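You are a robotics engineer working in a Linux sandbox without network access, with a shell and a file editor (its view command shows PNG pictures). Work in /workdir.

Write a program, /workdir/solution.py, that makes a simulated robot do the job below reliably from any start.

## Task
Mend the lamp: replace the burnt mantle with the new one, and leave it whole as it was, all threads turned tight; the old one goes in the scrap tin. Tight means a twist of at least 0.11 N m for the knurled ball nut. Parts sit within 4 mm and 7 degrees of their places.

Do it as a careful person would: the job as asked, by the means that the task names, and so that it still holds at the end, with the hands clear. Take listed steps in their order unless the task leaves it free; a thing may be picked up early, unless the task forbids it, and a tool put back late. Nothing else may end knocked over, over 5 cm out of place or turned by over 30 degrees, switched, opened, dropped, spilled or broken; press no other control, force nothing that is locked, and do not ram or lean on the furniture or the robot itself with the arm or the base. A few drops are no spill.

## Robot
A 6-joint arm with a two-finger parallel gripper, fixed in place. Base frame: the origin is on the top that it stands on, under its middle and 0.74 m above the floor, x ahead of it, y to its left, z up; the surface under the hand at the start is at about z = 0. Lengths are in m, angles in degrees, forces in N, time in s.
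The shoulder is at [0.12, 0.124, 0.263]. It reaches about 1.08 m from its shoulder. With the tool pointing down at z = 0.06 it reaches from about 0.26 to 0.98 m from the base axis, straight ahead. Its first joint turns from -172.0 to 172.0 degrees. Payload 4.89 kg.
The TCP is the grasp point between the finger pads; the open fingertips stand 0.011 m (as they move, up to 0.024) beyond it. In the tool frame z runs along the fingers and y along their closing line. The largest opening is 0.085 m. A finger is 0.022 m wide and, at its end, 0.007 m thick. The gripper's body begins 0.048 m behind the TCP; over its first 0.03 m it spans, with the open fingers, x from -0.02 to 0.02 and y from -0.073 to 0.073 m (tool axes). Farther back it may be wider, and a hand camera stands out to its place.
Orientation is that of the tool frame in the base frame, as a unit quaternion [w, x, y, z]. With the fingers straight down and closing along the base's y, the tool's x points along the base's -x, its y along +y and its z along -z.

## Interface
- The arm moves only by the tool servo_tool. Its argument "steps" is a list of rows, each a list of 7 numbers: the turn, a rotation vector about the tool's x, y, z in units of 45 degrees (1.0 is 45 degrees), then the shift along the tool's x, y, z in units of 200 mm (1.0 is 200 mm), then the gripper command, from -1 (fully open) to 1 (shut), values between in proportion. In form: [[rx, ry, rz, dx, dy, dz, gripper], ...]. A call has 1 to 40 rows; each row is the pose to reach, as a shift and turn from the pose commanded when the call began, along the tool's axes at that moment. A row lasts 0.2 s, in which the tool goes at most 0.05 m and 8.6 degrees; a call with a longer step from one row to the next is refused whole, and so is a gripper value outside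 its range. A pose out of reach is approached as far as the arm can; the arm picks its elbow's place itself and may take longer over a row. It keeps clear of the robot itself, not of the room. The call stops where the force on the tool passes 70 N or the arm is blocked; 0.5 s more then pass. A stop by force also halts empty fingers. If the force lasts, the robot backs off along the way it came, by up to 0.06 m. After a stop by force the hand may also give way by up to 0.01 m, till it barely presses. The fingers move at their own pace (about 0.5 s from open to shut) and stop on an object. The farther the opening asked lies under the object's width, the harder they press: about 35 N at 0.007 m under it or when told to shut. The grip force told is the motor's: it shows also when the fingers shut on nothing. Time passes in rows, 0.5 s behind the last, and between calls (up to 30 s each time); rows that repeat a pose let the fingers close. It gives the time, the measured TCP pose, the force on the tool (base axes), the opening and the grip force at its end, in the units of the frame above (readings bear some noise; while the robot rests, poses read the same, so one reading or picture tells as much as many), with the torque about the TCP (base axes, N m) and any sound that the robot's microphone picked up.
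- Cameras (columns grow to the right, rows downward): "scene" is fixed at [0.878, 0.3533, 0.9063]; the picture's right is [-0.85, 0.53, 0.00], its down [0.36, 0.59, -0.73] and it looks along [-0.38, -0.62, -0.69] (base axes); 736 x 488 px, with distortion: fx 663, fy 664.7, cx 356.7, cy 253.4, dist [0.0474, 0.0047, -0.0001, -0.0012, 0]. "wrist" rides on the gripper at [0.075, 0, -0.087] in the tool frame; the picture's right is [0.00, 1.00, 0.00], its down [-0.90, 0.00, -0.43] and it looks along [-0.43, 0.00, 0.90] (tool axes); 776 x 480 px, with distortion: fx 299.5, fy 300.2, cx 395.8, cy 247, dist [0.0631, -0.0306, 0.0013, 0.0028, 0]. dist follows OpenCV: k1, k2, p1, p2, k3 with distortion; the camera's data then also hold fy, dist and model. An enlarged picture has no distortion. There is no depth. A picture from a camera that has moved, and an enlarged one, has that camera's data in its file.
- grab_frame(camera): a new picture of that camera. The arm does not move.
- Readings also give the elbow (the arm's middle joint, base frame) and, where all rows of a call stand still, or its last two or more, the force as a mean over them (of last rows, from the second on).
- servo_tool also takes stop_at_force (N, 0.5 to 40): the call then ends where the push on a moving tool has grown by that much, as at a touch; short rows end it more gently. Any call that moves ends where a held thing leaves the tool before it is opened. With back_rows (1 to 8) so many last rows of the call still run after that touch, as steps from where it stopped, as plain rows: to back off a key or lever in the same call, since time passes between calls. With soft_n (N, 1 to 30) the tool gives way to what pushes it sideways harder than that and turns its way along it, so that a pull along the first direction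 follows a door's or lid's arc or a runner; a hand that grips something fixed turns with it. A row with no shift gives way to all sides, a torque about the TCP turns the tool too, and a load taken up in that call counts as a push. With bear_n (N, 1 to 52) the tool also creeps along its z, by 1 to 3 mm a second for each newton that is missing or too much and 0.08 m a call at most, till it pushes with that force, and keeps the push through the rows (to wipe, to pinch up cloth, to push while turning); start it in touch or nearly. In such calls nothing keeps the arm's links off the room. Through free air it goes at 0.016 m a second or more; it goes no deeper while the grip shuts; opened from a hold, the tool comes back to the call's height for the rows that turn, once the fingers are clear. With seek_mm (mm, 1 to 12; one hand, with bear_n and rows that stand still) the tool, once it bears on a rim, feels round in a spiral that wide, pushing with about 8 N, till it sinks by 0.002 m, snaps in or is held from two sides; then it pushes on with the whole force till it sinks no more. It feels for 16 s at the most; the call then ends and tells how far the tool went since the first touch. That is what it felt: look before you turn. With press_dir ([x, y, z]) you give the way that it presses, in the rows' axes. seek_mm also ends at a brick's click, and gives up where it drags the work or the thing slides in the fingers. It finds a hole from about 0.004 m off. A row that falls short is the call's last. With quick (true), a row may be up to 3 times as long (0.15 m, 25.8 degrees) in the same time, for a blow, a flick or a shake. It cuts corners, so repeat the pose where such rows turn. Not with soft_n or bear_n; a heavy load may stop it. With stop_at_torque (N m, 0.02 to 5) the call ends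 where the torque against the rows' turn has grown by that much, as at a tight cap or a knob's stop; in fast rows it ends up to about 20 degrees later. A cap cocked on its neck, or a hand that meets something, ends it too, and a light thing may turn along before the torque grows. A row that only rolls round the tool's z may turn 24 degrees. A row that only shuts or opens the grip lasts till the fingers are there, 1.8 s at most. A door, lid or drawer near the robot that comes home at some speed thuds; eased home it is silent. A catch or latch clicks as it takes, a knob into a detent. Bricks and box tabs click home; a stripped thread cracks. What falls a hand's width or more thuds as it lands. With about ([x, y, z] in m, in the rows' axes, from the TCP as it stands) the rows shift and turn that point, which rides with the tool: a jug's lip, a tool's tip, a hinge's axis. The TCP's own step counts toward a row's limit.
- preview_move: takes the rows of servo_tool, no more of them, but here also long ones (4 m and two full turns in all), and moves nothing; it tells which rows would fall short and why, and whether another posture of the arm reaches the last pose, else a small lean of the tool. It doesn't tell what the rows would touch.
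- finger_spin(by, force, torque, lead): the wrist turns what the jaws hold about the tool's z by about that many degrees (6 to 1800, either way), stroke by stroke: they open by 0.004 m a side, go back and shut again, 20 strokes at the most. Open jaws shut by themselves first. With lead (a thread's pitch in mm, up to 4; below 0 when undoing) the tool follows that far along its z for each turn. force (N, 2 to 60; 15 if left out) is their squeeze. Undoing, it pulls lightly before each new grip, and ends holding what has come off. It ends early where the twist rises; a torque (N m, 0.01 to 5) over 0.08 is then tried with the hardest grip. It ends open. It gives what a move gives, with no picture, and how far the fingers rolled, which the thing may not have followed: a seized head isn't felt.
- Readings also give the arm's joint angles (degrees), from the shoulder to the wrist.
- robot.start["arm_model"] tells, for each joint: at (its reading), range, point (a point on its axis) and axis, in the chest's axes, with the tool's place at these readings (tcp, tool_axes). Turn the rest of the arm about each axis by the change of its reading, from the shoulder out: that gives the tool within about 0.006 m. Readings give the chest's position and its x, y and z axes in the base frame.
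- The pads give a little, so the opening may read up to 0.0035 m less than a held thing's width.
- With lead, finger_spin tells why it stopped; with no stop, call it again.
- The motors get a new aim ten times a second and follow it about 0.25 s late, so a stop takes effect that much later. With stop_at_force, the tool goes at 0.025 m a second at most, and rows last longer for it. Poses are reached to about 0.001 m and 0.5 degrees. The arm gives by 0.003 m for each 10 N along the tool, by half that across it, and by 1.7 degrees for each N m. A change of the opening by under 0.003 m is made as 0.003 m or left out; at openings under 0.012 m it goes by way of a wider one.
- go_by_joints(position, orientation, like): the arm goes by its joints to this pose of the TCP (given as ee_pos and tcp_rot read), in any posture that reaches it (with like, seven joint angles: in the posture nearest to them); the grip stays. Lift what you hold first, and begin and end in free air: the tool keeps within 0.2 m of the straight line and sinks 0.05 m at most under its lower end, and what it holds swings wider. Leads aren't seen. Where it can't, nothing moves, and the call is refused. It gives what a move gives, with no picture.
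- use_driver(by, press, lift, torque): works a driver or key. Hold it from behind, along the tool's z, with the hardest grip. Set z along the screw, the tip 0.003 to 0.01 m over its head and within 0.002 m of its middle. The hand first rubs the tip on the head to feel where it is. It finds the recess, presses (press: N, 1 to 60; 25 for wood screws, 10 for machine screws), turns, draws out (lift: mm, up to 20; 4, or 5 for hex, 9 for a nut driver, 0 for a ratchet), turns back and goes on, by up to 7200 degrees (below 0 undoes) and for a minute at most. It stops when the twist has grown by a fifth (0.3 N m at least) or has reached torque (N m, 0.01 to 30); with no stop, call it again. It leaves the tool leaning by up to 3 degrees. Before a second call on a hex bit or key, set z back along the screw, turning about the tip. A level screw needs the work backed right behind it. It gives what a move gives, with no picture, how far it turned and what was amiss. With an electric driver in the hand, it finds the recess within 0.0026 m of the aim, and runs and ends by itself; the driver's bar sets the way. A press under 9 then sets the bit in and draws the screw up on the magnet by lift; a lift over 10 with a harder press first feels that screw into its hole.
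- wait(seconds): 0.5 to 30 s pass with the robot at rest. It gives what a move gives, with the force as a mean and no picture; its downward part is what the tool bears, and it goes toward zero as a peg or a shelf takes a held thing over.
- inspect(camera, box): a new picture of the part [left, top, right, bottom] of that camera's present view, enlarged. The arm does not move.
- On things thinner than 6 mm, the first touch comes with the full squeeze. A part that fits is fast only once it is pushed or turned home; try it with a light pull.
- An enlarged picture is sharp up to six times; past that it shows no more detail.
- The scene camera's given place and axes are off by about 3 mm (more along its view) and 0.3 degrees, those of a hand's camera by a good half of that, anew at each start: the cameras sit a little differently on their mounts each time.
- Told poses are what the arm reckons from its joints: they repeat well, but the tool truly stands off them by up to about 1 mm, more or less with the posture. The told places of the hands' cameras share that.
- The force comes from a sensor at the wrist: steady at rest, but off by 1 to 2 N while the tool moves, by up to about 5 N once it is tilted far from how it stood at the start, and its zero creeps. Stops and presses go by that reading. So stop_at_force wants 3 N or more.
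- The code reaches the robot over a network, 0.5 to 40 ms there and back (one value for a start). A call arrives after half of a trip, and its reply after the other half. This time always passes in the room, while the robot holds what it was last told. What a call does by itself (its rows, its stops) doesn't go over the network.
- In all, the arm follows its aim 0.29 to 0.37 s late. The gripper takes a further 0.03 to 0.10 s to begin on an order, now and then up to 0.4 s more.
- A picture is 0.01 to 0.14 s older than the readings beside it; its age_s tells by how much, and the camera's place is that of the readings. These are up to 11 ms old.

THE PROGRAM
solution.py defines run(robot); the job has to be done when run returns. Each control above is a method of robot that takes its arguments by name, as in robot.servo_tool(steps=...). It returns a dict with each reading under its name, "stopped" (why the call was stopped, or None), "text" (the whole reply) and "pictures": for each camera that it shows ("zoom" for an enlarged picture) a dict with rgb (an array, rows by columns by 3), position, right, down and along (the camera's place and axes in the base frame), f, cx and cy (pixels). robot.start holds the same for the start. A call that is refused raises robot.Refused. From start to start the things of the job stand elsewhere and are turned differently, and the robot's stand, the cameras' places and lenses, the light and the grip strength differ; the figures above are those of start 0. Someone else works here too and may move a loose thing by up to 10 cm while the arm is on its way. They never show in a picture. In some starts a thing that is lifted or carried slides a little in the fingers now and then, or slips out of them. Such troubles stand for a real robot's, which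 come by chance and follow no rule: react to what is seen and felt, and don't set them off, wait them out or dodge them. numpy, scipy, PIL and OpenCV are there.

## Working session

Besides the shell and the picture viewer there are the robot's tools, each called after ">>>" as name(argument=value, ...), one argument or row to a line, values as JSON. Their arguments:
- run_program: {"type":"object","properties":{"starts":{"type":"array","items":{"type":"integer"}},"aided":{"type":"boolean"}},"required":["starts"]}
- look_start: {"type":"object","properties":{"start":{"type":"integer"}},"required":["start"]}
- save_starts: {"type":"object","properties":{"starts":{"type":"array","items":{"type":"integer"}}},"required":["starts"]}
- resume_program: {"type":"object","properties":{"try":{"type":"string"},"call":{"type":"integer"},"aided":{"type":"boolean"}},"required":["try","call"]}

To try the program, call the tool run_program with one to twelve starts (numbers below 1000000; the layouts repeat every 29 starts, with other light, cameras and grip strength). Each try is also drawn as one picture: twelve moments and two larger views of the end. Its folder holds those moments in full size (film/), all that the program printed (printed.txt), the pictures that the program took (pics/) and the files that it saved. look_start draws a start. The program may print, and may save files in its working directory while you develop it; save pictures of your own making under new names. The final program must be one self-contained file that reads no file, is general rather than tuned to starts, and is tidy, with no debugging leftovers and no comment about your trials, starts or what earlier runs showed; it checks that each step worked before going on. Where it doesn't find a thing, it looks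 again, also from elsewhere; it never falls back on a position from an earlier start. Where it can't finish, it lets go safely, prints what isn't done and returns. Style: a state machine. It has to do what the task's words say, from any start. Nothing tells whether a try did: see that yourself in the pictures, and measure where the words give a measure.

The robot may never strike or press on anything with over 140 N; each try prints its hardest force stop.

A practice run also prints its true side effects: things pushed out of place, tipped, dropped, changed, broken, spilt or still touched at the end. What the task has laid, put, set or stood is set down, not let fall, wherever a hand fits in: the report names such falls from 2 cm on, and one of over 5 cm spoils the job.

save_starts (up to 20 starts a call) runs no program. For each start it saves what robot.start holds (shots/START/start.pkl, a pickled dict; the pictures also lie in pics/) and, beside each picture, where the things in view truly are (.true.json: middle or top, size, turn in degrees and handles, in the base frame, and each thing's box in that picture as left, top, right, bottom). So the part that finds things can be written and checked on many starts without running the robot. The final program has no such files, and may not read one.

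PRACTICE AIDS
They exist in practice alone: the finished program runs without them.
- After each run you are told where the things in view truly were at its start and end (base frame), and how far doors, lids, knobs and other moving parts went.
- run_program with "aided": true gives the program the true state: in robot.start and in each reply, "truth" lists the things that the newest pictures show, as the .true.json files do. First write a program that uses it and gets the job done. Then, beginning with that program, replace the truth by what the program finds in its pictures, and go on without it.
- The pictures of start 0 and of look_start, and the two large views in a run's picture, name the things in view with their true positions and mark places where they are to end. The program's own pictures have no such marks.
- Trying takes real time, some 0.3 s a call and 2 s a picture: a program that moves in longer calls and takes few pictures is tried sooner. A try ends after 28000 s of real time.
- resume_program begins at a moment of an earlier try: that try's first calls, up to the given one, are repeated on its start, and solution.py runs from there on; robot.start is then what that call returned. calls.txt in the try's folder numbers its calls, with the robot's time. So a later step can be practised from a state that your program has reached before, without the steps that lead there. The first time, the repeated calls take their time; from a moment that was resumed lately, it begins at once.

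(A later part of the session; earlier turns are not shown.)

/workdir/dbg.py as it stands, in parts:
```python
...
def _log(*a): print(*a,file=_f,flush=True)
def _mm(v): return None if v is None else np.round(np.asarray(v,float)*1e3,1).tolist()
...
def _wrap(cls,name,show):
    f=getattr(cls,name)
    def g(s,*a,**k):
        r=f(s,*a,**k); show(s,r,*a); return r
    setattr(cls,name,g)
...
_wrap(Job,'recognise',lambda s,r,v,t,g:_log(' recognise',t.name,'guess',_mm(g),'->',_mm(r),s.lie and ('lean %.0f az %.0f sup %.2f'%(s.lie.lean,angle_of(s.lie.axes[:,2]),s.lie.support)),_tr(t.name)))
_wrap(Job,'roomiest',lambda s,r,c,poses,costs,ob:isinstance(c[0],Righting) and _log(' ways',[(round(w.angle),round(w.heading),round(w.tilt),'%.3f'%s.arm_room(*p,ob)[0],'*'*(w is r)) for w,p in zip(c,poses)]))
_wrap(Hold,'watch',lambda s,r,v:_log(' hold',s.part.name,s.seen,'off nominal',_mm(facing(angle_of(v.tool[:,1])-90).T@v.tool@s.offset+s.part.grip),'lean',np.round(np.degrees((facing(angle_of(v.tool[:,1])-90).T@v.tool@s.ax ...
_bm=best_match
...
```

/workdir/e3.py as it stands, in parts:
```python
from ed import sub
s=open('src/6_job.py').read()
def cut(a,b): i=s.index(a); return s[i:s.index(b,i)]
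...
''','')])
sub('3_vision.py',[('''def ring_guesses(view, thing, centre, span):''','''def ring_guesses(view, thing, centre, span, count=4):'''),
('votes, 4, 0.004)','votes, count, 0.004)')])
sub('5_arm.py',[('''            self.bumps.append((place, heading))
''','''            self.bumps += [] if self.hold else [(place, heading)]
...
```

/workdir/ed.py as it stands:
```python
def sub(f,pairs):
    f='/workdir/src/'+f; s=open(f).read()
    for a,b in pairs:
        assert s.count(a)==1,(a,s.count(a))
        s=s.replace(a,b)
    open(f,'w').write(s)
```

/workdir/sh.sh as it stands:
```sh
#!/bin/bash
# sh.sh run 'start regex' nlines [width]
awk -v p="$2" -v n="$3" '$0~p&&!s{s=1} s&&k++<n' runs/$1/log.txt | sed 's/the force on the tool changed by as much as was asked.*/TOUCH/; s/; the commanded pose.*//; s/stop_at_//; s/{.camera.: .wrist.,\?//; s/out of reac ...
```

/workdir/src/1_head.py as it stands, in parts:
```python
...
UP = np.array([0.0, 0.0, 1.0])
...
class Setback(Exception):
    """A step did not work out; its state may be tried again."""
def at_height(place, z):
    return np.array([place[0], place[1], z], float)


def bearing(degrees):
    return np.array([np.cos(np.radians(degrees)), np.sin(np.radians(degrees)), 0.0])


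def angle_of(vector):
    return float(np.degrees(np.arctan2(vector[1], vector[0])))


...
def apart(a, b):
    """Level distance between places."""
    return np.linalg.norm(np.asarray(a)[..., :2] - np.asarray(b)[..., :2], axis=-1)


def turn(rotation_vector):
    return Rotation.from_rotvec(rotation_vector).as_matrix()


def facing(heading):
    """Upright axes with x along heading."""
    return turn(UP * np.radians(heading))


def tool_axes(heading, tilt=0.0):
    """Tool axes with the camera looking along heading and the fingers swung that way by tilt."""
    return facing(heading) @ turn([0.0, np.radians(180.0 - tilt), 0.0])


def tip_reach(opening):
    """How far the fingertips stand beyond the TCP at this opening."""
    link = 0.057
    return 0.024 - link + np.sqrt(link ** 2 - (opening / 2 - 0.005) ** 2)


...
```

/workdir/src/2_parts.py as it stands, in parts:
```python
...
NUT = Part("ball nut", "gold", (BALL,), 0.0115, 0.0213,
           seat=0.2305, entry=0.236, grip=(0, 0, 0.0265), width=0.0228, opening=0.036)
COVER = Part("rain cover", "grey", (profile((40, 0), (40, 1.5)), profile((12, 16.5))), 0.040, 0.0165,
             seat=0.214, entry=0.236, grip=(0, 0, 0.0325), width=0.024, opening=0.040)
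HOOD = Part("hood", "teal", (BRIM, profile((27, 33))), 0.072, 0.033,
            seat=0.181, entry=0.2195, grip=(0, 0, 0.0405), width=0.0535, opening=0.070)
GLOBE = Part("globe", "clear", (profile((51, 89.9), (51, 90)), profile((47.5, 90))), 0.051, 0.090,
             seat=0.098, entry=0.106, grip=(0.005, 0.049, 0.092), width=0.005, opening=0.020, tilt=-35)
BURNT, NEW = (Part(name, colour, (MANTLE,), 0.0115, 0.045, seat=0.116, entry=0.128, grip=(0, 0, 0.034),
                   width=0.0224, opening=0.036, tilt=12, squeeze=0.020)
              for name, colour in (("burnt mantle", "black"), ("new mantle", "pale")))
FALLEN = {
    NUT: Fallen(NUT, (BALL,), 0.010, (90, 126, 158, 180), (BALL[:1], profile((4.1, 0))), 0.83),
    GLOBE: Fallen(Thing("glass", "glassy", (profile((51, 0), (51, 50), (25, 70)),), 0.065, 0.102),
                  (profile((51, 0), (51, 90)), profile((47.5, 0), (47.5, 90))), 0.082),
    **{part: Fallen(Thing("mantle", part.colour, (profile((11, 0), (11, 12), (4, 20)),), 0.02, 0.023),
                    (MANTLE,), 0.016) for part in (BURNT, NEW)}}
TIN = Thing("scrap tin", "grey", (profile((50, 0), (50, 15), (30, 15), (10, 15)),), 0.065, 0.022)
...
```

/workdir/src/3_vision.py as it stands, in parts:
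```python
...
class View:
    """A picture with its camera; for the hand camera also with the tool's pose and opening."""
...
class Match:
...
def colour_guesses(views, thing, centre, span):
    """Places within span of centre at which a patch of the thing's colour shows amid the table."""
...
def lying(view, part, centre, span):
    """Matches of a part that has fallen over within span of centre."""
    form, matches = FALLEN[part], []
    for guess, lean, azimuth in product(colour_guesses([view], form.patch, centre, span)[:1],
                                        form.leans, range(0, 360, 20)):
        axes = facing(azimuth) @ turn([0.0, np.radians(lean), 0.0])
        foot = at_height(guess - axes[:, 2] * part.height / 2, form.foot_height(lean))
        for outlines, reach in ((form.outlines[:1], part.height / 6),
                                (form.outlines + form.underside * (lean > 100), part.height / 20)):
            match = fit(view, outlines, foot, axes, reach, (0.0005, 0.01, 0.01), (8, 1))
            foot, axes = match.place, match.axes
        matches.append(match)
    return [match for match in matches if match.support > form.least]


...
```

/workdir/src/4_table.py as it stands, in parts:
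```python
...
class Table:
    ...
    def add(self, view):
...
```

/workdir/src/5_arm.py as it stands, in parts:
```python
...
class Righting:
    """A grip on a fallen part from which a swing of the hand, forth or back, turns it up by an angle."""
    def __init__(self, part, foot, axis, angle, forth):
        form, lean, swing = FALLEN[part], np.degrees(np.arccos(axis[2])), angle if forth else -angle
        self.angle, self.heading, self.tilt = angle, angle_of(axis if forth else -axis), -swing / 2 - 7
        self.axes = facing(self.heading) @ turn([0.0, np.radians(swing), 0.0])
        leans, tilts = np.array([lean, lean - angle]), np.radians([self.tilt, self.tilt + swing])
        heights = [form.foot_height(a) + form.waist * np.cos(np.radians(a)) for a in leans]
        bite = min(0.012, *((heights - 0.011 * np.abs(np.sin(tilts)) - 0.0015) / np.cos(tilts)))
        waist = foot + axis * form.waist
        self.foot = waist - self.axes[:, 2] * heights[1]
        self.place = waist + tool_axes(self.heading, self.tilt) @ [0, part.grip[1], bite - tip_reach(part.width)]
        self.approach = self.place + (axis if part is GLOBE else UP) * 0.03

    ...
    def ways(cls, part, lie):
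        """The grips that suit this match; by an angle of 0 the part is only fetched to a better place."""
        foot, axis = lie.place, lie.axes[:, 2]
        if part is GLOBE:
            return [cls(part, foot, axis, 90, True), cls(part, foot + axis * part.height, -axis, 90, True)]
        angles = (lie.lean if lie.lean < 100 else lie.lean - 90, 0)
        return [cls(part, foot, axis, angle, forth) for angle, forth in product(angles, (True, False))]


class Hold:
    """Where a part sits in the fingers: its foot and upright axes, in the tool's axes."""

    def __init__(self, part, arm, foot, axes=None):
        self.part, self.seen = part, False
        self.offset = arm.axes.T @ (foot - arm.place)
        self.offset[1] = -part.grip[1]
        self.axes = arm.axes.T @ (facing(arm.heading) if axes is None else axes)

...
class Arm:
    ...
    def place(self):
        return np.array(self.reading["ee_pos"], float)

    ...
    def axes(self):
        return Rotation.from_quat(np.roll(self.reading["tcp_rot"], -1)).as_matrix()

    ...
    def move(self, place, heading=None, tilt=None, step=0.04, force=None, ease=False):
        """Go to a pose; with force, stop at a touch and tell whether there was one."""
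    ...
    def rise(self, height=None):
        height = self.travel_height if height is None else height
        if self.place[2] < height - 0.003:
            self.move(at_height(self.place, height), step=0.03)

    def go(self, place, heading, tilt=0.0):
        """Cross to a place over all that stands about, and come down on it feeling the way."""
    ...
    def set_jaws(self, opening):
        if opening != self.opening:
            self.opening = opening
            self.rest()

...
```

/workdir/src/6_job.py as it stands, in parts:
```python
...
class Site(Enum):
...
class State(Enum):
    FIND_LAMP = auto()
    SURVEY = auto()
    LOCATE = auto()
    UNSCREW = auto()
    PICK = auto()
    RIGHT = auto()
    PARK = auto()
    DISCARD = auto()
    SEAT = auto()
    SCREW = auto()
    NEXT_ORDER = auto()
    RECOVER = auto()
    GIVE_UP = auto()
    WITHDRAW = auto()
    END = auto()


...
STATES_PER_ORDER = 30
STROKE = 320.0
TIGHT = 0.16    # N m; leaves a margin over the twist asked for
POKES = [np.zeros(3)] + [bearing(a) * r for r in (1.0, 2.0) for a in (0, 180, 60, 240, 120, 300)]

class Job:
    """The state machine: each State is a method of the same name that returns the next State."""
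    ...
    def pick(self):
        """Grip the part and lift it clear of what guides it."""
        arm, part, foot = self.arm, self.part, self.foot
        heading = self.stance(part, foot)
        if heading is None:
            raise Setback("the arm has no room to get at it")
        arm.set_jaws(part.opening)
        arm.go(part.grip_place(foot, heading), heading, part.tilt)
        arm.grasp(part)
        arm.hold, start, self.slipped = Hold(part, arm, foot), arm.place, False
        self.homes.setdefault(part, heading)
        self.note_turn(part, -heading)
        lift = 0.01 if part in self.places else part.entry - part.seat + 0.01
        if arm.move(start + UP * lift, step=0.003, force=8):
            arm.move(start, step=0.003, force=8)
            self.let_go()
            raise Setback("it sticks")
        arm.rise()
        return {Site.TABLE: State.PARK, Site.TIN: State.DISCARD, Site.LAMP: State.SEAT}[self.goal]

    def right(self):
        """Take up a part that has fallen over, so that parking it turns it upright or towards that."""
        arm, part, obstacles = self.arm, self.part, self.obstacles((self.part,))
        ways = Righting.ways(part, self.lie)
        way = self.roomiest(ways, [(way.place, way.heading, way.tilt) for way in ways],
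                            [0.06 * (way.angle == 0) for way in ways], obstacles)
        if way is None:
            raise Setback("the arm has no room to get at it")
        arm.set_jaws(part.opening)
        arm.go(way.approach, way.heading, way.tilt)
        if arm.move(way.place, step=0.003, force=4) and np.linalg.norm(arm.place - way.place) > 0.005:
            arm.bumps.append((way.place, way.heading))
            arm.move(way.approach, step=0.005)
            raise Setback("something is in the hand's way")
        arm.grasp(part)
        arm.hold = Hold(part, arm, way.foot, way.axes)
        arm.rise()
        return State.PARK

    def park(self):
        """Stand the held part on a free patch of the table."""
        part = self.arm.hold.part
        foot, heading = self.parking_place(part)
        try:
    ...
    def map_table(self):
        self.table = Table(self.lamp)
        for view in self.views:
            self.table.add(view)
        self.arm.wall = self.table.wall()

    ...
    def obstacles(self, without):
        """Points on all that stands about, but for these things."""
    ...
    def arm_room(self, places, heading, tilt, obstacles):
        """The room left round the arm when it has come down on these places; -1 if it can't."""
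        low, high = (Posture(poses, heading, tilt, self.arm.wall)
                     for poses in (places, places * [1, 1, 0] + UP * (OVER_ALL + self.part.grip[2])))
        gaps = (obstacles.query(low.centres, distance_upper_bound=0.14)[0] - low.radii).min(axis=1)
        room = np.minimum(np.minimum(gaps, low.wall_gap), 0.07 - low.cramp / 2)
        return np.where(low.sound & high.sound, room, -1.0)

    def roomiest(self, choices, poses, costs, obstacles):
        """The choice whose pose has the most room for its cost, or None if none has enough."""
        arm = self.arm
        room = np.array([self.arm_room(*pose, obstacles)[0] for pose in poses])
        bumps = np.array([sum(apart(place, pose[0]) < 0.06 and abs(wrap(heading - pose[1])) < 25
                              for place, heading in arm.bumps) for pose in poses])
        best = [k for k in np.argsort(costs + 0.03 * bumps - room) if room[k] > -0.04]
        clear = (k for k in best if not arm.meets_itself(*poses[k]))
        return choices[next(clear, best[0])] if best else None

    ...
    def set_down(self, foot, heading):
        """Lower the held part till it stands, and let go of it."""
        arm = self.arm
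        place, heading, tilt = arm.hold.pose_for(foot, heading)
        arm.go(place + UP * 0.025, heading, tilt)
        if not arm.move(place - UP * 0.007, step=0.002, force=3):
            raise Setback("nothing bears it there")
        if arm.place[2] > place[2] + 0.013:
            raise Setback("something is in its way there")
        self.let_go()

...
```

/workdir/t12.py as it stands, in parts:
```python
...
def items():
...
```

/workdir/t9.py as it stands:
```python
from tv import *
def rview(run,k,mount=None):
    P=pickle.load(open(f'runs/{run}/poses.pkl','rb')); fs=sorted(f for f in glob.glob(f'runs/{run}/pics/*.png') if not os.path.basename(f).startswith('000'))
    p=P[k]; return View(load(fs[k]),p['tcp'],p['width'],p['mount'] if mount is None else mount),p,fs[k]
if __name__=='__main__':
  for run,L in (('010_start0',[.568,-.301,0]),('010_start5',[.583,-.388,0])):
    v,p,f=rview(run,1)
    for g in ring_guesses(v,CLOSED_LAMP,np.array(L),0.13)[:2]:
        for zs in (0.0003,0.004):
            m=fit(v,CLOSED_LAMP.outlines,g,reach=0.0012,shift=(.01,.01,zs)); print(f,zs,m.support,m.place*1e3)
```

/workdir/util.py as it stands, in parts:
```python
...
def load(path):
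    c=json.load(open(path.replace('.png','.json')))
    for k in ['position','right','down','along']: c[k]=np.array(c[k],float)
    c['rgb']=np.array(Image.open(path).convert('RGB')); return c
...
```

```bash
cd /workdir; python - <<'E'
from ed import sub
sub('3_vision.py',[("""    form, matches = FALLEN[part], []
    for guess, lean, azimuth in product(colour_guesses([view], form.patch, centre, span)[:1],
                                        form.leans, range(0, 360, 20)):
""","""    form, matches = FALLEN[part], []
    guesses = colour_guesses([view], form.patch, centre, span)[:1]
    guesses += [centre] if guesses and apart(guesses[0], centre) > 0.004 else []
    for guess, lean, azimuth in product(guesses, form.leans, range(0, 360, 20)):
""")])
sub('5_arm.py',[("""        self.angle, self.heading, self.tilt = angle, angle_of(axis if forth else -axis), -swing / 2 - 7
""","""        self.angle, self.heading = angle, angle_of(axis if forth else -axis)
        self.tilt = -swing / 2 - (np.copysign(7, swing) if part is GLOBE else 7)
"""),
("""        if part is GLOBE:
            return [cls(part, foot, axis, 90, True), cls(part, foot + axis * part.height, -axis, 90, True)]
        angles = (lie.lean if lie.lean < 100 else lie.lean - 90, 0)
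        return [cls(part, foot, axis, angle, forth) for angle, forth in product(angles, (True, False))]
""","""        if part is GLOBE:
            grips = [(foot, axis, 90), (foot + axis * part.height, -axis, 90)]
        else:
            grips = [(foot, axis, lie.lean if lie.lean < 100 else lie.lean - 90), (foot, axis, 0)]
        return [cls(part, *grip, forth) for grip, forth in product(grips, (True, False))]

    @property
    def pose(self):
        return self.place, self.heading, self.tilt
"""),
("""        self.part, self.seen = part, False
""","""        self.part, self.seen = part, False
        self.balks = 0      # how often the part has met the table too early
""")])
sub('6_job.py',[("""    RIGHT = auto()
""","""    RIGHT = auto()
    NUDGE = auto()
"""),
("""        way = self.roomiest(ways, [(way.place, way.heading, way.tilt) for way in ways],
                            [0.06 * (way.angle == 0) for way in ways], obstacles)
        if way is None:
            raise Setback("the arm has no room to get at it")
""","""        way = self.roomiest(ways, [way.pose for way in ways], [0.06 * (way.angle == 0) for way in ways],
                            obstacles, -0.04 if part is GLOBE else -0.003)
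        if way is None:
            return State.NUDGE
"""),
("""        arm.rise()
        return State.PARK

    def park(self):""","""        arm.rise()
        return State.PARK

    def nudge(self):
        \"\"\"With shut fingers, push a small fallen part out from where it can't be gripped.\"\"\"
        arm, part, lengthwise = self.arm, self.part, angle_of(self.lie.axes[:, 2])
        room, shoves, poses, costs = self.table.room()[1], [], [], []
        for by, side, tilt in product(range(0, 360, 30), (-90, 90), (-25, 0, 25)):
            way, heading = bearing(lengthwise + by), lengthwise + by + side
            tip = self.foot - way * (part.height / 2 + 0.018) + UP * (0.004 + 0.011 * abs(bearing(tilt)[1]))
            poses.append((tip - tool_axes(heading, tilt)[:, 2] * tip_reach(0.0), heading, tilt))
            shoves.append((poses[-1], way * SHOVE))
            costs.append(0.01 * abs(bearing(by)[1])
                         - 0.2 * min(room.flat[np.argmin(apart(self.table.cells, self.foot + way * SHOVE))], 0.06))
        shove = None if part is GLOBE else self.roomiest(shoves, poses, costs, self.obstacles((part,)))
        if shove is None:
            raise Setback("the arm has no room to get at it")
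        arm.set_jaws(0.0)
        arm.go(*shove[0])
        start = arm.place
        arm.move(start + shove[1], step=0.003, force=4)
        self.places[part] = at_height(self.foot + arm.place - start, 0.0)
        arm.rise()
        return State.LOCATE

    def park(self):"""),
("""STROKE = 320.0
""","""STROKE = 320.0
SHOVE = 0.09
"""),
("""    def roomiest(self, choices, poses, costs, obstacles):""","""    def roomiest(self, choices, poses, costs, obstacles, least=-0.04):"""),
("""        best = [k for k in np.argsort(costs + 0.03 * bumps - room) if room[k] > -0.04]
""","""        room = room - 0.03 * bumps
        best = [k for k in np.argsort(costs - room) if room[k] > least]
"""),
("""        if arm.place[2] > place[2] + 0.013:
            raise Setback("something is in its way there")
""","""        if arm.place[2] > place[2] + 0.013 and not arm.hold.balks:
            arm.hold.balks += 1
            raise Setback("something is in its way there")
""")])
E
sed -i 's/lambda s,r,c,poses,costs,ob:isinstance/lambda s,r,c,poses,costs,ob,*a:isinstance/' dbg.py
cat >> /tmp/x.py <<'E'
E
python - <<'E'
s=open('/workdir/dbg.py').read()
s=s.replace("_wrap(Hold,'watch'","_wrap(Job,'roomiest',lambda s,r,c,poses,costs,ob,*a:isinstance(c[0],tuple) and r and _log(' shove',_mm(r[0][0]),round(r[0][1]),r[0][2],_mm(r[1]),'%.3f'%s.arm_room(*r[0],ob)[0]))\n_wrap(Hold,'watch'")
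open('/workdir/dbg.py','w').write(s)
E
./mk.sh dbg
```

```text
1575 solution.py
```

```bash
cd /workdir; cat > t28.py <<'E'
from t10 import *
def job2(run,L,upto):
    s=int(run.split('start')[1]); d=pickle.load(open(f'shots/{s%29}/start.pkl','rb'))
    class R:
        start=d
        def preview_move(**k): return {'text':''}
    j=Job(R); P=pickle.load(open(f'runs/{run}/poses.pkl','rb'))
    j.views=[View(load(f'runs/{run}/pics/000_scene.png')),View(load(f'runs/{run}/pics/000_wrist.png'),d['ee_pos'],d['width'])]
    j.lamp=np.array(L); vs=[]
    for k in range(len(P)):
        if P[k]['call']<0 or P[k]['call']>upto: continue
        v,p,f=rview(run,k,P[-1]['mount']); T=p['truth']
        if 'wrist' in f: vs.append(v)
    j.views+=vs[:2]; j.map_table()
    for v in vs[2:]: j.table.add(v)
    N={NUT:'knurled ball nut',COVER:'rain cover',HOOD:'lamp hood',GLOBE:'glass globe',NEW:'new mantle',TIN:'scrap tin',BURNT:'burnt mantle'}
    for th,n in N.items():
        if n in T and T[n]['centre'][2]<0.06: j.places[th]=at_height(T[n]['centre'],0)
    return j
if __name__=='__main__':
  for run,L,upto,part,az in (('015_start16',[.593,-.232,0],209,BURNT,-179),('015_start15',[.512,-.257,0],138,GLOBE,95),('015_start17',[.602,-.307,0],165,GLOBE,55),('015_start20',[.501,-.319,0],326,NEW,-138),('015_start23',[.533,-.355,0],200,GLOBE,62)):
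    j=job2(run,L,upto); j.orders=[(part,Site.TABLE)]; c=j.places[part]; ax=facing(az)@turn([0,np.pi/2,0])
    j.foot=c; j.lie=Match(at_height(c-ax[:,2]*part.height/2,part.radius),ax,1,None,None,None)
    ob=j.obstacles((part,))
    print(run,c,[(round(w.angle),round(w.heading),round(w.tilt),'%.3f'%j.arm_room(*w.pose,ob)[0]) for w in Righting.ways(part,j.lie)])
    if part is not GLOBE:
        def go(*a): print(' go',a,j.arm_room(*a,ob)); raise Setback('x')
        j.arm.set_jaws=lambda x:None; j.arm.go=go; r=j.roomiest
        j.roomiest=lambda *a:(print(r(*a)),r(*a))[1]
        t0=time.time()
        try: j.nudge()
        except Setback as e: print(e,time.time()-t0)
E
OMP_NUM_THREADS=1 timeout 500 python t28.py
```

```text
015_start16 [ 0.57 -0.15  0.  ] [(90, -179, -52, '-0.010'), (90, 1, 38, '-0.017'), (0, -179, -7, '-0.016'), (0, 1, -7, '-0.020')]
((array([ 0.61, -0.14,  0.03]), -89.0, 25), array([-0.09, -0.  ,  0.  ]))
 go (array([ 0.61, -0.14,  0.03]), -89.0, 25) [0.01]
x 0.22633123397827148
015_start15 [ 0.68 -0.32  0.  ] [(90, 95, -52, '-0.016'), (90, -85, 52, '0.006'), (90, -85, -52, '-1.000'), (90, 95, 52, '-1.000')]
015_start17 [ 0.48 -0.37  0.  ] [(90, 55, -52, '-0.007'), (90, -125, 52, '-0.038'), (90, -125, -52, '-0.052'), (90, 55, 52, '-0.052')]
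015_start20 [ 0.52 -0.04  0.  ] [(90, -138, -52, '-0.007'), (90, 42, 38, '-0.013'), (0, -138, -7, '-0.009'), (0, 42, -7, '-0.013')]
((array([ 0.49, -0.07,  0.03]), 132.0, 25), array([0.07, 0.06, 0.  ]))
 go (array([ 0.49, -0.07,  0.03]), 132.0, 25) [0.02]
x 0.1741046905517578
015_start23 [ 0.15 -0.28  0.  ] [(90, 62, -52, '-1.000'), (90, -118, 52, '0.055'), (90, -118, -52, '-0.052'), (90, 62, 52, '-1.000')]
```

>>> run_program(
  starts=[26,27,28,29,40,41,42,44,45,46,50,54],
  aided=true,
)

```text
start 26: the program ran to its end; ended at 670 s after 352 calls; force stops 0; side effects: none; picture: runs/016_start26/film.png
truly, at the start (base frame, m): camp lamp base middle [0.384, -0.378, 0.118], turned -153.0 degrees; white mantle middle [0.405, -0.367, 0.139], turned -153.0 degrees; new mantle middle [0.33, -0.198, 0.023], turned 71.0 degrees; glass globe middle [0.384, -0.378, 0.143], turned -153.0 degrees; lamp hood middle [0.384, -0.378, 0.198], turned -153.0 degrees; rain cover middle [0.384, -0.378, 0.222], turned -153.0 degrees; knurled ball nut middle [0.384, -0.378, 0.242], turned -153.0 degrees; burnt mantle middle [0.362, -0.389, 0.139], turned -153.0 degrees; mantle scrap top [0.572, -0.259, 0.004], turned 56.0 degrees; camp lamp leaflet middle [0.03, -0.532, 0.133], turned 179.0 degrees
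truly, at the end (base frame, m): camp lamp base middle [0.383, -0.378, 0.118], turned -154.0 degrees; white mantle middle [0.404, -0.368, 0.139], turned -154.0 degrees; glass globe middle [0.383, -0.379, 0.143], turned -157.0 degrees; lamp hood middle [0.383, -0.378, 0.198], turned -158.0 degrees; rain cover middle [0.383, -0.378, 0.222], turned -158.0 degrees; knurled ball nut middle [0.383, -0.378, 0.242], turned 82.0 degrees; burnt mantle middle [0.572, -0.262, 0.027], turned 72.0 degrees; mantle scrap top [0.572, -0.259, 0.004], turned 56.0 degrees; scrap tin middle [0.572, -0.259, 0.011], turned 56.0 degrees
The ball nut is set aside.
The rain cover is set aside.
The hood is set aside.
The globe is set aside.
The burnt mantle is put in the scrap tin.
The new mantle is fitted to the lamp.
The globe is fitted to the lamp.
The hood is fitted to the lamp.
The rain cover is fitted to the lamp.
The ball nut is fitted to the lamp.
The lamp is mended and the burnt mantle is in the scrap tin.

start 27: the program ran to its end; ended at 676 s after 349 calls; force stops 0; side effects: none; picture: runs/016_start27/film.png
truly, at the start (base frame, m): camp lamp base middle [0.627, -0.136, 0.118], turned -175.0 degrees; white mantle middle [0.651, -0.134, 0.139], turned -175.0 degrees; new mantle middle [0.551, -0.317, 0.023], turned -159.0 degrees; glass globe middle [0.627, -0.136, 0.143], turned -175.0 degrees; lamp hood middle [0.627, -0.136, 0.198], turned -175.0 degrees; rain cover middle [0.627, -0.136, 0.222], turned -175.0 degrees; knurled ball nut middle [0.627, -0.136, 0.242], turned -175.0 degrees; mantle scrap top [0.806, -0.298, 0.004], turned 167.0 degrees
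truly, at the end (base frame, m): camp lamp base middle [0.627, -0.135, 0.118], turned -175.0 degrees; white mantle middle [0.651, -0.133, 0.139], turned -175.0 degrees; glass globe middle [0.627, -0.135, 0.143], turned -176.0 degrees; lamp hood middle [0.627, -0.135, 0.198], turned -177.0 degrees; rain cover middle [0.627, -0.135, 0.222], turned -177.0 degrees; knurled ball nut middle [0.627, -0.135, 0.242], turned 12.0 degrees; burnt mantle middle [0.802, -0.3, 0.027], turned 65.0 degrees; mantle scrap top [0.806, -0.298, 0.004], turned 167.0 degrees; scrap tin middle [0.806, -0.298, 0.011], turned 167.0 degrees
The ball nut is set aside.
The rain cover is set aside.
The hood is set aside.
The globe is set aside.
The burnt mantle is put in the scrap tin.
The new mantle is fitted to the lamp.
The globe is fitted to the lamp.
The hood is fitted to the lamp.
The rain cover is fitted to the lamp.
The ball nut is fitted to the lamp.
The lamp is mended and the burnt mantle is in the scrap tin.

start 28: the program ran to its end; ended at 697 s after 361 calls; force stops 0; side effects: none; picture: runs/016_start28/film.png
truly, at the start (base frame, m): camp lamp base middle [0.559, -0.289, 0.118], turned -130.0 degrees; white mantle middle [0.575, -0.271, 0.139], turned -130.0 degrees; new mantle middle [0.503, -0.451, 0.023], turned 52.0 degrees; glass globe middle [0.559, -0.289, 0.143], turned -130.0 degrees; lamp hood middle [0.559, -0.289, 0.198], turned -130.0 degrees; rain cover middle [0.559, -0.289, 0.222], turned -130.0 degrees; knurled ball nut middle [0.559, -0.289, 0.242], turned -130.0 degrees; burnt mantle middle [0.543, -0.308, 0.139], turned -130.0 degrees; mantle scrap top [0.784, -0.249, 0.004], turned 158.0 degrees; camp lamp leaflet middle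 [0.209, -0.623, 0.133], turned 169.0 degrees
truly, at the end (base frame, m): camp lamp base middle [0.56, -0.289, 0.118], turned -131.0 degrees; white mantle middle [0.575, -0.272, 0.139], turned -131.0 degrees; glass globe middle [0.56, -0.29, 0.143], turned -132.0 degrees; lamp hood middle [0.56, -0.29, 0.198], turned -130.0 degrees; rain cover middle [0.56, -0.29, 0.222], turned -130.0 degrees; knurled ball nut middle [0.56, -0.289, 0.242], turned 100.0 degrees; burnt mantle middle [0.776, -0.248, 0.027], turned -7.0 degrees; mantle scrap top [0.785, -0.249, 0.004], turned 158.0 degrees; scrap tin middle [0.785, -0.249, 0.011], turned 158.0 degrees
The ball nut is set aside.
The rain cover is set aside.
The hood is set aside.
The globe is set aside.
The burnt mantle is put in the scrap tin.
The new mantle is fitted to the lamp.
The globe is fitted to the lamp.
The hood is fitted to the lamp.
The rain cover is fitted to the lamp.
The ball nut is fitted to the lamp.
The lamp is mended and the burnt mantle is in the scrap tin.

start 29: the program ran to its end; ended at 686 s after 347 calls; force stops 0; side effects: none; picture: runs/016_start29/film.png
truly, at the start (base frame, m): camp lamp base middle [0.568, -0.301, 0.118], turned -167.0 degrees; white mantle middle [0.592, -0.295, 0.139], turned -167.0 degrees; new mantle middle [0.458, -0.194, 0.023], turned 85.0 degrees; glass globe middle [0.568, -0.301, 0.143], turned -167.0 degrees; lamp hood middle [0.568, -0.301, 0.198], turned -167.0 degrees; rain cover middle [0.568, -0.301, 0.222], turned -167.0 degrees; knurled ball nut middle [0.568, -0.301, 0.242], turned -167.0 degrees; burnt mantle middle [0.545, -0.306, 0.139], turned -167.0 degrees; mantle scrap top [0.769, -0.292, 0.004], turned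 -180.0 degrees
truly, at the end (base frame, m): camp lamp base middle [0.568, -0.301, 0.118], turned -167.0 degrees; white mantle middle [0.592, -0.295, 0.139], turned -167.0 degrees; new mantle middle [0.545, -0.307, 0.139], turned 137.0 degrees; glass globe middle [0.569, -0.3, 0.143], turned -169.0 degrees; lamp hood middle [0.569, -0.3, 0.198], turned -166.0 degrees; rain cover middle [0.568, -0.3, 0.222], turned -169.0 degrees; knurled ball nut middle [0.568, -0.301, 0.242], turned 67.0 degrees; burnt mantle middle [0.769, -0.289, 0.027], turned -57.0 degrees; mantle scrap top [0.769, -0.292, 0.004], turned -180.0 degrees; scrap tin middle [0.769, -0.292, 0.011], turned -180.0 degrees
The ball nut is set aside.
The rain cover is set aside.
The hood is set aside.
The globe is set aside.
The burnt mantle is put in the scrap tin.
The new mantle is fitted to the lamp.
The globe is fitted to the lamp.
The hood is fitted to the lamp.
The rain cover is fitted to the lamp.
The ball nut is fitted to the lamp.
The lamp is mended and the burnt mantle is in the scrap tin.

start 40: the program ran to its end; ended at 721 s after 363 calls; force stops 0; side effects: none; picture: runs/016_start40/film.png
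truly, at the start (base frame, m): camp lamp base middle [0.56, -0.322, 0.118], turned 116.0 degrees; new mantle middle [0.341, -0.15, 0.023], turned 167.0 degrees; glass globe middle [0.56, -0.322, 0.143], turned 116.0 degrees; lamp hood middle [0.56, -0.322, 0.198], turned 116.0 degrees; rain cover middle [0.56, -0.322, 0.222], turned 116.0 degrees; knurled ball nut middle [0.56, -0.322, 0.242], turned 116.0 degrees; burnt mantle middle [0.549, -0.3, 0.139], turned 116.0 degrees; mantle scrap top [0.79, -0.378, 0.004], turned 160.0 degrees; camp lamp leaflet middle [0.148, -0.495, 0.133], turned -166.0 degrees
truly, at the end (base frame, m): camp lamp base middle [0.561, -0.322, 0.118], turned 114.0 degrees; new mantle middle [0.551, -0.301, 0.139], turned 30.0 degrees; glass globe middle [0.56, -0.323, 0.143], turned 111.0 degrees; lamp hood middle [0.561, -0.323, 0.198], turned 115.0 degrees; rain cover middle [0.561, -0.323, 0.222], turned 109.0 degrees; knurled ball nut middle [0.561, -0.322, 0.242], turned -14.0 degrees; burnt mantle middle [0.791, -0.376, 0.027], turned -109.0 degrees; mantle scrap top [0.79, -0.378, 0.004], turned 160.0 degrees; scrap tin middle [0.79, -0.378, 0.011], turned 160.0 degrees
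The ball nut is set aside.
The rain cover is set aside.
The hood is set aside.
The globe is set aside.
The burnt mantle is put in the scrap tin.
The new mantle is fitted to the lamp.
The globe is fitted to the lamp.
The hood is fitted to the lamp.
PICK, rain cover: the jaws did not close on the rain cover
The rain cover is fitted to the lamp.
The ball nut is fitted to the lamp.
The lamp is mended and the burnt mantle is in the scrap tin.

start 41: the program ran to its end; ended at 658 s after 345 calls; force stops 0; side effects: none; picture: runs/016_start41/film.png
truly, at the start (base frame, m): camp lamp base middle [0.606, -0.188, 0.118], turned -149.0 degrees; white mantle middle [0.626, -0.175, 0.139], turned -149.0 degrees; new mantle middle [0.611, -0.309, 0.023], turned 7.0 degrees; glass globe middle [0.606, -0.188, 0.143], turned -149.0 degrees; lamp hood middle [0.606, -0.188, 0.198], turned -149.0 degrees; rain cover middle [0.606, -0.188, 0.222], turned -149.0 degrees; knurled ball nut middle [0.606, -0.188, 0.242], turned -149.0 degrees; mantle scrap top [0.796, -0.407, 0.004], turned 161.0 degrees
truly, at the end (base frame, m): camp lamp base middle [0.606, -0.188, 0.118], turned -151.0 degrees; white mantle middle [0.627, -0.177, 0.139], turned -151.0 degrees; glass globe middle [0.607, -0.187, 0.143], turned -153.0 degrees; lamp hood middle [0.606, -0.188, 0.198], turned -151.0 degrees; rain cover middle [0.607, -0.188, 0.222], turned -151.0 degrees; knurled ball nut middle [0.606, -0.188, 0.242], turned 75.0 degrees; burnt mantle middle [0.798, -0.41, 0.027], turned 122.0 degrees; mantle scrap top [0.796, -0.407, 0.004], turned 161.0 degrees
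The ball nut is set aside.
The rain cover is set aside.
The hood is set aside.
The globe is set aside.
The burnt mantle is put in the scrap tin.
The new mantle is fitted to the lamp.
The globe is fitted to the lamp.
The hood is fitted to the lamp.
The rain cover is fitted to the lamp.
The ball nut is fitted to the lamp.
The lamp is mended and the burnt mantle is in the scrap tin.

start 42: the program ran to its end; ended at 721 s after 362 calls; force stops 0; side effects: none; picture: runs/016_start42/film.png
truly, at the start (base frame, m): camp lamp base middle [0.633, -0.213, 0.118], turned 139.0 degrees; white mantle middle [0.651, -0.229, 0.139], turned 139.0 degrees; new mantle middle [0.451, -0.322, 0.023], turned -138.0 degrees; glass globe middle [0.633, -0.213, 0.143], turned 139.0 degrees; lamp hood middle [0.633, -0.213, 0.198], turned 139.0 degrees; rain cover middle [0.633, -0.213, 0.222], turned 139.0 degrees; knurled ball nut middle [0.633, -0.213, 0.242], turned 139.0 degrees; burnt mantle middle [0.614, -0.197, 0.139], turned 139.0 degrees; mantle scrap top [0.817, -0.3, 0.004], turned 152.0 degrees; camp lamp leaflet middle [0.265, -0.489, 0.133], turned -169.0 degrees
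truly, at the end (base frame, m): camp lamp base middle [0.633, -0.213, 0.118], turned 139.0 degrees; white mantle middle [0.651, -0.228, 0.139], turned 139.0 degrees; new mantle middle [0.615, -0.197, 0.139], turned -40.0 degrees; glass globe middle [0.634, -0.213, 0.143], turned 139.0 degrees; lamp hood middle [0.633, -0.213, 0.198], turned 145.0 degrees; rain cover middle [0.633, -0.213, 0.222], turned 149.0 degrees; knurled ball nut middle [0.633, -0.213, 0.242], turned 0.0 degrees; burnt mantle middle [0.814, -0.301, 0.027], turned 34.0 degrees; mantle scrap top [0.817, -0.3, 0.004], turned 152.0 degrees; scrap tin middle [0.817, -0.3, 0.011], turned 152.0 degrees
The ball nut is set aside.
The rain cover is set aside.
The hood is set aside.
The globe is set aside.
The burnt mantle is put in the scrap tin.
PICK, new mantle: the jaws did not close on the new mantle
The new mantle is fitted to the lamp.
The globe is fitted to the lamp.
The hood is fitted to the lamp.
The rain cover is fitted to the lamp.
The ball nut is fitted to the lamp.
The lamp is mended and the burnt mantle is in the scrap tin.

start 44: the program ran to its end; ended at 762 s after 378 calls; force stops 0; side effects: none; picture: runs/016_start44/film.png
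truly, at the start (base frame, m): camp lamp base middle [0.512, -0.257, 0.118], turned 135.0 degrees; white mantle middle [0.528, -0.274, 0.139], turned 135.0 degrees; new mantle middle [0.299, -0.216, 0.023], turned 150.0 degrees; glass globe middle [0.512, -0.257, 0.143], turned 135.0 degrees; lamp hood middle [0.512, -0.257, 0.198], turned 135.0 degrees; rain cover middle [0.512, -0.257, 0.222], turned 135.0 degrees; knurled ball nut middle [0.512, -0.257, 0.242], turned 135.0 degrees; burnt mantle middle [0.495, -0.24, 0.139], turned 135.0 degrees; mantle scrap top [0.704, -0.227, 0.004], turned 144.0 degrees; camp lamp leaflet middle [0.237, -0.559, 0.133], turned 177.0 degrees
truly, at the end (base frame, m): camp lamp base middle [0.511, -0.257, 0.118], turned 135.0 degrees; white mantle middle [0.528, -0.274, 0.139], turned 135.0 degrees; new mantle middle [0.494, -0.24, 0.139], turned -117.0 degrees; glass globe middle [0.51, -0.257, 0.143], turned 135.0 degrees; lamp hood middle [0.511, -0.257, 0.198], turned 135.0 degrees; rain cover middle [0.511, -0.257, 0.222], turned -161.0 degrees; knurled ball nut middle [0.511, -0.257, 0.242], turned -8.0 degrees; burnt mantle middle [0.702, -0.224, 0.027], turned 4.0 degrees; mantle scrap top [0.704, -0.227, 0.004], turned 143.0 degrees; scrap tin middle [0.704, -0.227, 0.011], turned 143.0 degrees
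The ball nut is set aside.
The rain cover is set aside.
The hood is set aside.
The globe is set aside.
The burnt mantle is put in the scrap tin.
The new mantle is fitted to the lamp.
The globe is fitted to the lamp.
The hood is fitted to the lamp.
SEAT, rain cover: it left the fingers
The rain cover is fitted to the lamp.
The ball nut is fitted to the lamp.
The lamp is mended and the burnt mantle is in the scrap tin.

start 45: the program ran to its end; ended at 909 s after 547 calls; force stops 0; side effects: none; picture: runs/016_start45/film.png
truly, at the start (base frame, m): camp lamp base middle [0.593, -0.232, 0.118], turned -177.0 degrees; white mantle middle [0.617, -0.231, 0.139], turned -177.0 degrees; new mantle middle [0.749, -0.092, 0.023], turned -46.0 degrees; glass globe middle [0.593, -0.232, 0.143], turned -177.0 degrees; lamp hood middle [0.593, -0.232, 0.198], turned -177.0 degrees; rain cover middle [0.593, -0.232, 0.222], turned -177.0 degrees; knurled ball nut middle [0.593, -0.232, 0.242], turned -177.0 degrees; burnt mantle middle [0.569, -0.233, 0.139], turned -177.0 degrees; mantle scrap top [0.811, -0.233, 0.004], turned 152.0 degrees; camp lamp leaflet middle [0.216, -0.39, 0.133], turned 173.0 degrees
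truly, at the end (base frame, m): camp lamp base middle [0.593, -0.232, 0.118], turned -177.0 degrees; white mantle middle [0.617, -0.231, 0.139], turned -180.0 degrees; new mantle middle [0.569, -0.234, 0.139], turned 104.0 degrees; glass globe middle [0.593, -0.232, 0.143], turned 173.0 degrees; lamp hood middle [0.593, -0.233, 0.198], turned -178.0 degrees; rain cover middle [0.593, -0.232, 0.222], turned 179.0 degrees; knurled ball nut middle [0.593, -0.232, 0.242], turned 42.0 degrees; burnt mantle middle [0.808, -0.231, 0.027], turned -73.0 degrees; mantle scrap top [0.811, -0.233, 0.004], turned 152.0 degrees; scrap tin middle [0.811, -0.233, 0.011], turned 152.0 degrees
The ball nut is set aside.
The rain cover is set aside.
The hood is set aside.
The globe is set aside.
The burnt mantle is put in the scrap tin.
The new mantle is fitted to the lamp.
SEAT, globe: it does not go down to its seat
The globe is fitted to the lamp.
The hood is fitted to the lamp.
The rain cover is fitted to the lamp.
The ball nut is fitted to the lamp.
The lamp is mended and the burnt mantle is in the scrap tin.

start 46: the program ran to its end; ended at 693 s after 364 calls; force stops 0; side effects: none; picture: runs/016_start46/film.png
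truly, at the start (base frame, m): camp lamp base middle [0.602, -0.307, 0.118], turned 126.0 degrees; white mantle middle [0.616, -0.326, 0.139], turned 126.0 degrees; new mantle middle [0.396, -0.352, 0.023], turned 125.0 degrees; glass globe middle [0.602, -0.307, 0.143], turned 126.0 degrees; lamp hood middle [0.602, -0.307, 0.198], turned 126.0 degrees; rain cover middle [0.602, -0.307, 0.222], turned 126.0 degrees; knurled ball nut middle [0.602, -0.307, 0.242], turned 126.0 degrees; burnt mantle middle [0.587, -0.287, 0.139], turned 126.0 degrees; mantle scrap top [0.863, -0.386, 0.004], turned 150.0 degrees
truly, at the end (base frame, m): camp lamp base middle [0.602, -0.307, 0.118], turned 126.0 degrees; white mantle middle [0.616, -0.326, 0.139], turned 126.0 degrees; new mantle middle [0.587, -0.287, 0.139], turned 169.0 degrees; glass globe middle [0.602, -0.307, 0.143], turned 121.0 degrees; lamp hood middle [0.603, -0.307, 0.198], turned 129.0 degrees; rain cover middle [0.602, -0.307, 0.222], turned 125.0 degrees; knurled ball nut middle [0.602, -0.307, 0.242], turned -4.0 degrees; burnt mantle middle [0.869, -0.386, 0.027], turned -158.0 degrees; mantle scrap top [0.863, -0.386, 0.004], turned 150.0 degrees
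The ball nut is set aside.
The rain cover is set aside.
The hood is set aside.
The globe is set aside.
The burnt mantle is put in the scrap tin.
The new mantle is fitted to the lamp.
The globe is fitted to the lamp.
The hood is fitted to the lamp.
The rain cover is fitted to the lamp.
The ball nut is fitted to the lamp.
The lamp is mended and the burnt mantle is in the scrap tin.

start 50: the program ran to its end; ended at 684 s after 348 calls; force stops 0; side effects: none; picture: runs/016_start50/film.png
truly, at the start (base frame, m): camp lamp base middle [0.334, 0.719, 0.118], turned -100.0 degrees; white mantle middle [0.338, 0.743, 0.139], turned -100.0 degrees; new mantle middle [0.222, 0.53, 0.023], turned -46.0 degrees; glass globe middle [0.334, 0.719, 0.143], turned -100.0 degrees; lamp hood middle [0.334, 0.719, 0.198], turned -100.0 degrees; rain cover middle [0.334, 0.719, 0.222], turned -100.0 degrees; knurled ball nut middle [0.334, 0.719, 0.242], turned -100.0 degrees; burnt mantle middle [0.33, 0.696, 0.139], turned -100.0 degrees; mantle scrap top [0.105, 0.747, 0.004], turned -71.0 degrees
truly, at the end (base frame, m): camp lamp base middle [0.334, 0.72, 0.118], turned -100.0 degrees; white mantle middle [0.338, 0.744, 0.139], turned -100.0 degrees; new mantle middle [0.33, 0.697, 0.139], turned 30.0 degrees; glass globe middle [0.334, 0.72, 0.143], turned -103.0 degrees; lamp hood middle [0.334, 0.721, 0.198], turned -105.0 degrees; rain cover middle [0.334, 0.721, 0.222], turned -101.0 degrees; knurled ball nut middle [0.334, 0.72, 0.242], turned 127.0 degrees; burnt mantle middle [0.107, 0.745, 0.027], turned -100.0 degrees; mantle scrap top [0.105, 0.747, 0.004], turned -71.0 degrees
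The ball nut is set aside.
The rain cover is set aside.
The hood is set aside.
PARK, globe: the arm fell short of its aim
The globe is set aside.
The burnt mantle is put in the scrap tin.
The new mantle is fitted to the lamp.
The globe is fitted to the lamp.
The hood is fitted to the lamp.
The rain cover is fitted to the lamp.
The ball nut is fitted to the lamp.
The lamp is mended and the burnt mantle is in the scrap tin.

start 54: the program ran to its end; ended at 669 s after 341 calls; force stops 0; side effects: none; picture: runs/016_start54/film.png
truly, at the start (base frame, m): camp lamp base middle [0.556, -0.023, 0.118], turned -159.0 degrees; white mantle middle [0.579, -0.015, 0.139], turned -159.0 degrees; new mantle middle [0.683, -0.108, 0.023], turned -161.0 degrees; glass globe middle [0.556, -0.023, 0.143], turned -159.0 degrees; lamp hood middle [0.556, -0.023, 0.198], turned -159.0 degrees; rain cover middle [0.556, -0.023, 0.222], turned -159.0 degrees; knurled ball nut middle [0.556, -0.023, 0.242], turned -159.0 degrees; mantle scrap top [0.812, -0.291, 0.004], turned -156.0 degrees
truly, at the end (base frame, m): camp lamp base middle [0.557, -0.023, 0.118], turned -159.0 degrees; white mantle middle [0.579, -0.014, 0.139], turned -159.0 degrees; glass globe middle [0.557, -0.022, 0.143], turned -161.0 degrees; lamp hood middle [0.557, -0.023, 0.198], turned -159.0 degrees; rain cover middle [0.557, -0.023, 0.222], turned -159.0 degrees; knurled ball nut middle [0.557, -0.023, 0.242], turned 69.0 degrees; burnt mantle middle [0.815, -0.289, 0.027], turned -159.0 degrees; mantle scrap top [0.812, -0.291, 0.004], turned -156.0 degrees
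The ball nut is set aside.
The rain cover is set aside.
The hood is set aside.
The globe is set aside.
The burnt mantle is put in the scrap tin.
The new mantle is fitted to the lamp.
The globe is fitted to the lamp.
The hood is fitted to the lamp.
The rain cover is fitted to the lamp.
The ball nut is fitted to the lamp.
The lamp is mended and the burnt mantle is in the scrap tin.
```

```bash
cd /workdir; ./sh.sh 016_start45 '== seat globe' 62 175 | grep -v "match lamp" | grep -v " n 1  " 
```

```text
== seat globe call 194 t 401.5 wall 1464
 stance globe 64 turned -63.852708314072174 room 0.070
   #196 t 404.7 n 12  [715.3, 15.4, 385.6] j6 -58.3 F [-0.6, -1.5, -2.3] Tz -0.03 w 0.0061 20.9
   #197 t 405.7 n 2  [715.4, 15.3, 386.5] j6 -58.2 F [0.0, -1.8, -2.4] Tz -0.09 w 0.0061 20.2
  #198 inspect  'box': [0, 18, 698, 450]} wall 1475
 hold globe True off nominal [-0.7, 0.0, 0.3] lean [-0.0, 0.2] centre [756.6, -11.6, 339.8] ('T', [0.756, -0.012, 0.341], -178.0, 1, [0.295, 0.387])
 lamp True [593.1, -232.1, 0.0] ('T', [0.593, -0.232, 0.118], -177.0, 0, [0.0, 0.236])
 stance globe 64 turned -63.852708314072174 room 0.070
   #200 t 408.4 n 8  [552.5, -205.6, 386.6] j6 -85.5 F [1.0, -1.3, -1.6] Tz -0.14 w 0.0055 20.0
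   #201 t 416.2 n 13 {'force': 6} [551.7, -206.6, 211.7] j6 -85.6 F [0.4, -1.9, -2.0] Tz -0.07 w 0.0055 19.8
   #202 t 417.2 n 2  [552.2, -205.2, 212.0] j6 -84.7 F [0.3, -1.8, -2.8] Tz -0.1 w 0.0055 19.5
   #203 t 418.3 n 2  [552.0, -205.5, 205.5] j6 -85.4 F [0.6, -2.2, -1.7] Tz -0.14 w 0.0055 19.2
   #206 t 422.7 n 15 {'force': 4} [552.2, -205.0, 194.8] j6 -85.3 F [1.2, -1.9, 0.5] Tz -0.1 w 0.0055 19.7 stopped in row 11: TOUCH
   #209 t 425.4 n 2  [552.0, -204.9, 195.4] j6 -85.5 F [1.8, -1.3, -0.8] Tz -0.09 w 0.0055 19.8
   #210 t 426.4 n 8 {'force': 4} [552.3, -204.7, 195.0] j6 -85.6 F [1.2, -1.1, -0.7] Tz -0.09 w 0.0055 19.6 stopped in row 2: TOUCH
   #213 t 429.1 n 2  [552.7, -206.0, 195.4] j6 -85.0 F [0.4, -1.8, -1.2] Tz -0.09 w 0.0055 19.6
   #214 t 430.5 n 8 {'force': 4} [552.7, -205.4, 194.7] j6 -84.8 F [1.1, -1.0, -0.1] Tz -0.11 w 0.0055 19.6 stopped in row 4: TOUCH
   #217 t 433.1 n 2  [552.6, -205.2, 195.2] j6 -84.9 F [0.8, -1.7, -1.6] Tz -0.13 w 0.0055 19.4
   #218 t 434.3 n 8 {'force': 4} [552.7, -205.3, 194.4] j6 -84.8 F [0.8, -1.9, -0.2] Tz -0.14 w 0.0055 20.0 stopped in row 3: TOUCH
   #221 t 437.0 n 2  [553.3, -203.9, 195.0] j6 -84.7 F [0.9, -1.8, -2.1] Tz -0.16 w 0.0055 19.7
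   #222 t 438.5 n 4  [551.8, -204.7, 205.5] j6 -85.0 F [-0.4, -1.4, -2.3] Tz -0.04 w 0.0055 19.8
   #223 t 439.5 n 2  [552.8, -202.7, 206.3] j6 -85.2 F [0.3, -2.3, -1.9] Tz -0.11 w 0.0055 19.7
   #226 t 443.7 n 15 {'force': 4} [553.2, -203.0, 194.4] j6 -85.2 F [0.2, -1.8, -1.5] Tz -0.08 w 0.0055 19.7 stopped in row 10: TOUCH
   #229 t 446.4 n 2  [554.2, -202.6, 194.6] j6 -85.1 F [-0.3, -2.3, -0.4] Tz -0.09 w 0.0055 19.3
   #230 t 447.6 n 7 {'force': 4} [553.6, -202.6, 194.1] j6 -85.3 F [0.5, -1.8, -0.2] Tz -0.12 w 0.0055 19.7 stopped in row 4: TOUCH
   #233 t 450.3 n 2  [553.0, -201.9, 194.5] j6 -84.5 F [0.6, -2.4, -1.2] Tz -0.15 w 0.0055 19.7
   #234 t 451.5 n 7 {'force': 4} [553.3, -201.9, 194.2] j6 -84.5 F [0.1, -2.4, 0.2] Tz -0.09 w 0.0055 19.7 stopped in row 3: TOUCH
   #237 t 454.3 n 2  [552.9, -202.0, 194.2] j6 -84.5 F [0.4, -1.8, -2.3] Tz -0.11 w 0.0055 19.6
   #238 t 455.5 n 7 {'force': 4} [553.1, -202.1, 194.0] j6 -84.6 F [0.6, -1.8, -0.7] Tz -0.12 w 0.0055 19.7 stopped in row 4: TOUCH
   #241 t 458.2 n 2  [552.9, -202.2, 194.6] j6 -84.6 F [0.0, -1.8, -1.5] Tz -0.11 w 0.0055 19.6
   #242 t 459.6 n 4  [552.9, -202.3, 205.7] j6 -84.6 F [0.3, -1.8, -2.2] Tz -0.12 w 0.0055 19.7
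   #243 t 460.6 n 2  [550.8, -207.6, 205.9] j6 -85.4 F [1.0, -1.8, -2.5] Tz -0.15 w 0.0055 19.3
   #246 t 464.7 n 15 {'force': 4} [550.6, -208.3, 196.8] j6 -85.5 F [0.8, -1.8, 0.3] Tz -0.12 w 0.0055 19.9 stopped in row 9: TOUCH
   #249 t 467.4 n 2  [550.5, -208.3, 197.3] j6 -85.5 F [0.1, -2.2, -1.6] Tz -0.1 w 0.0055 19.3
```

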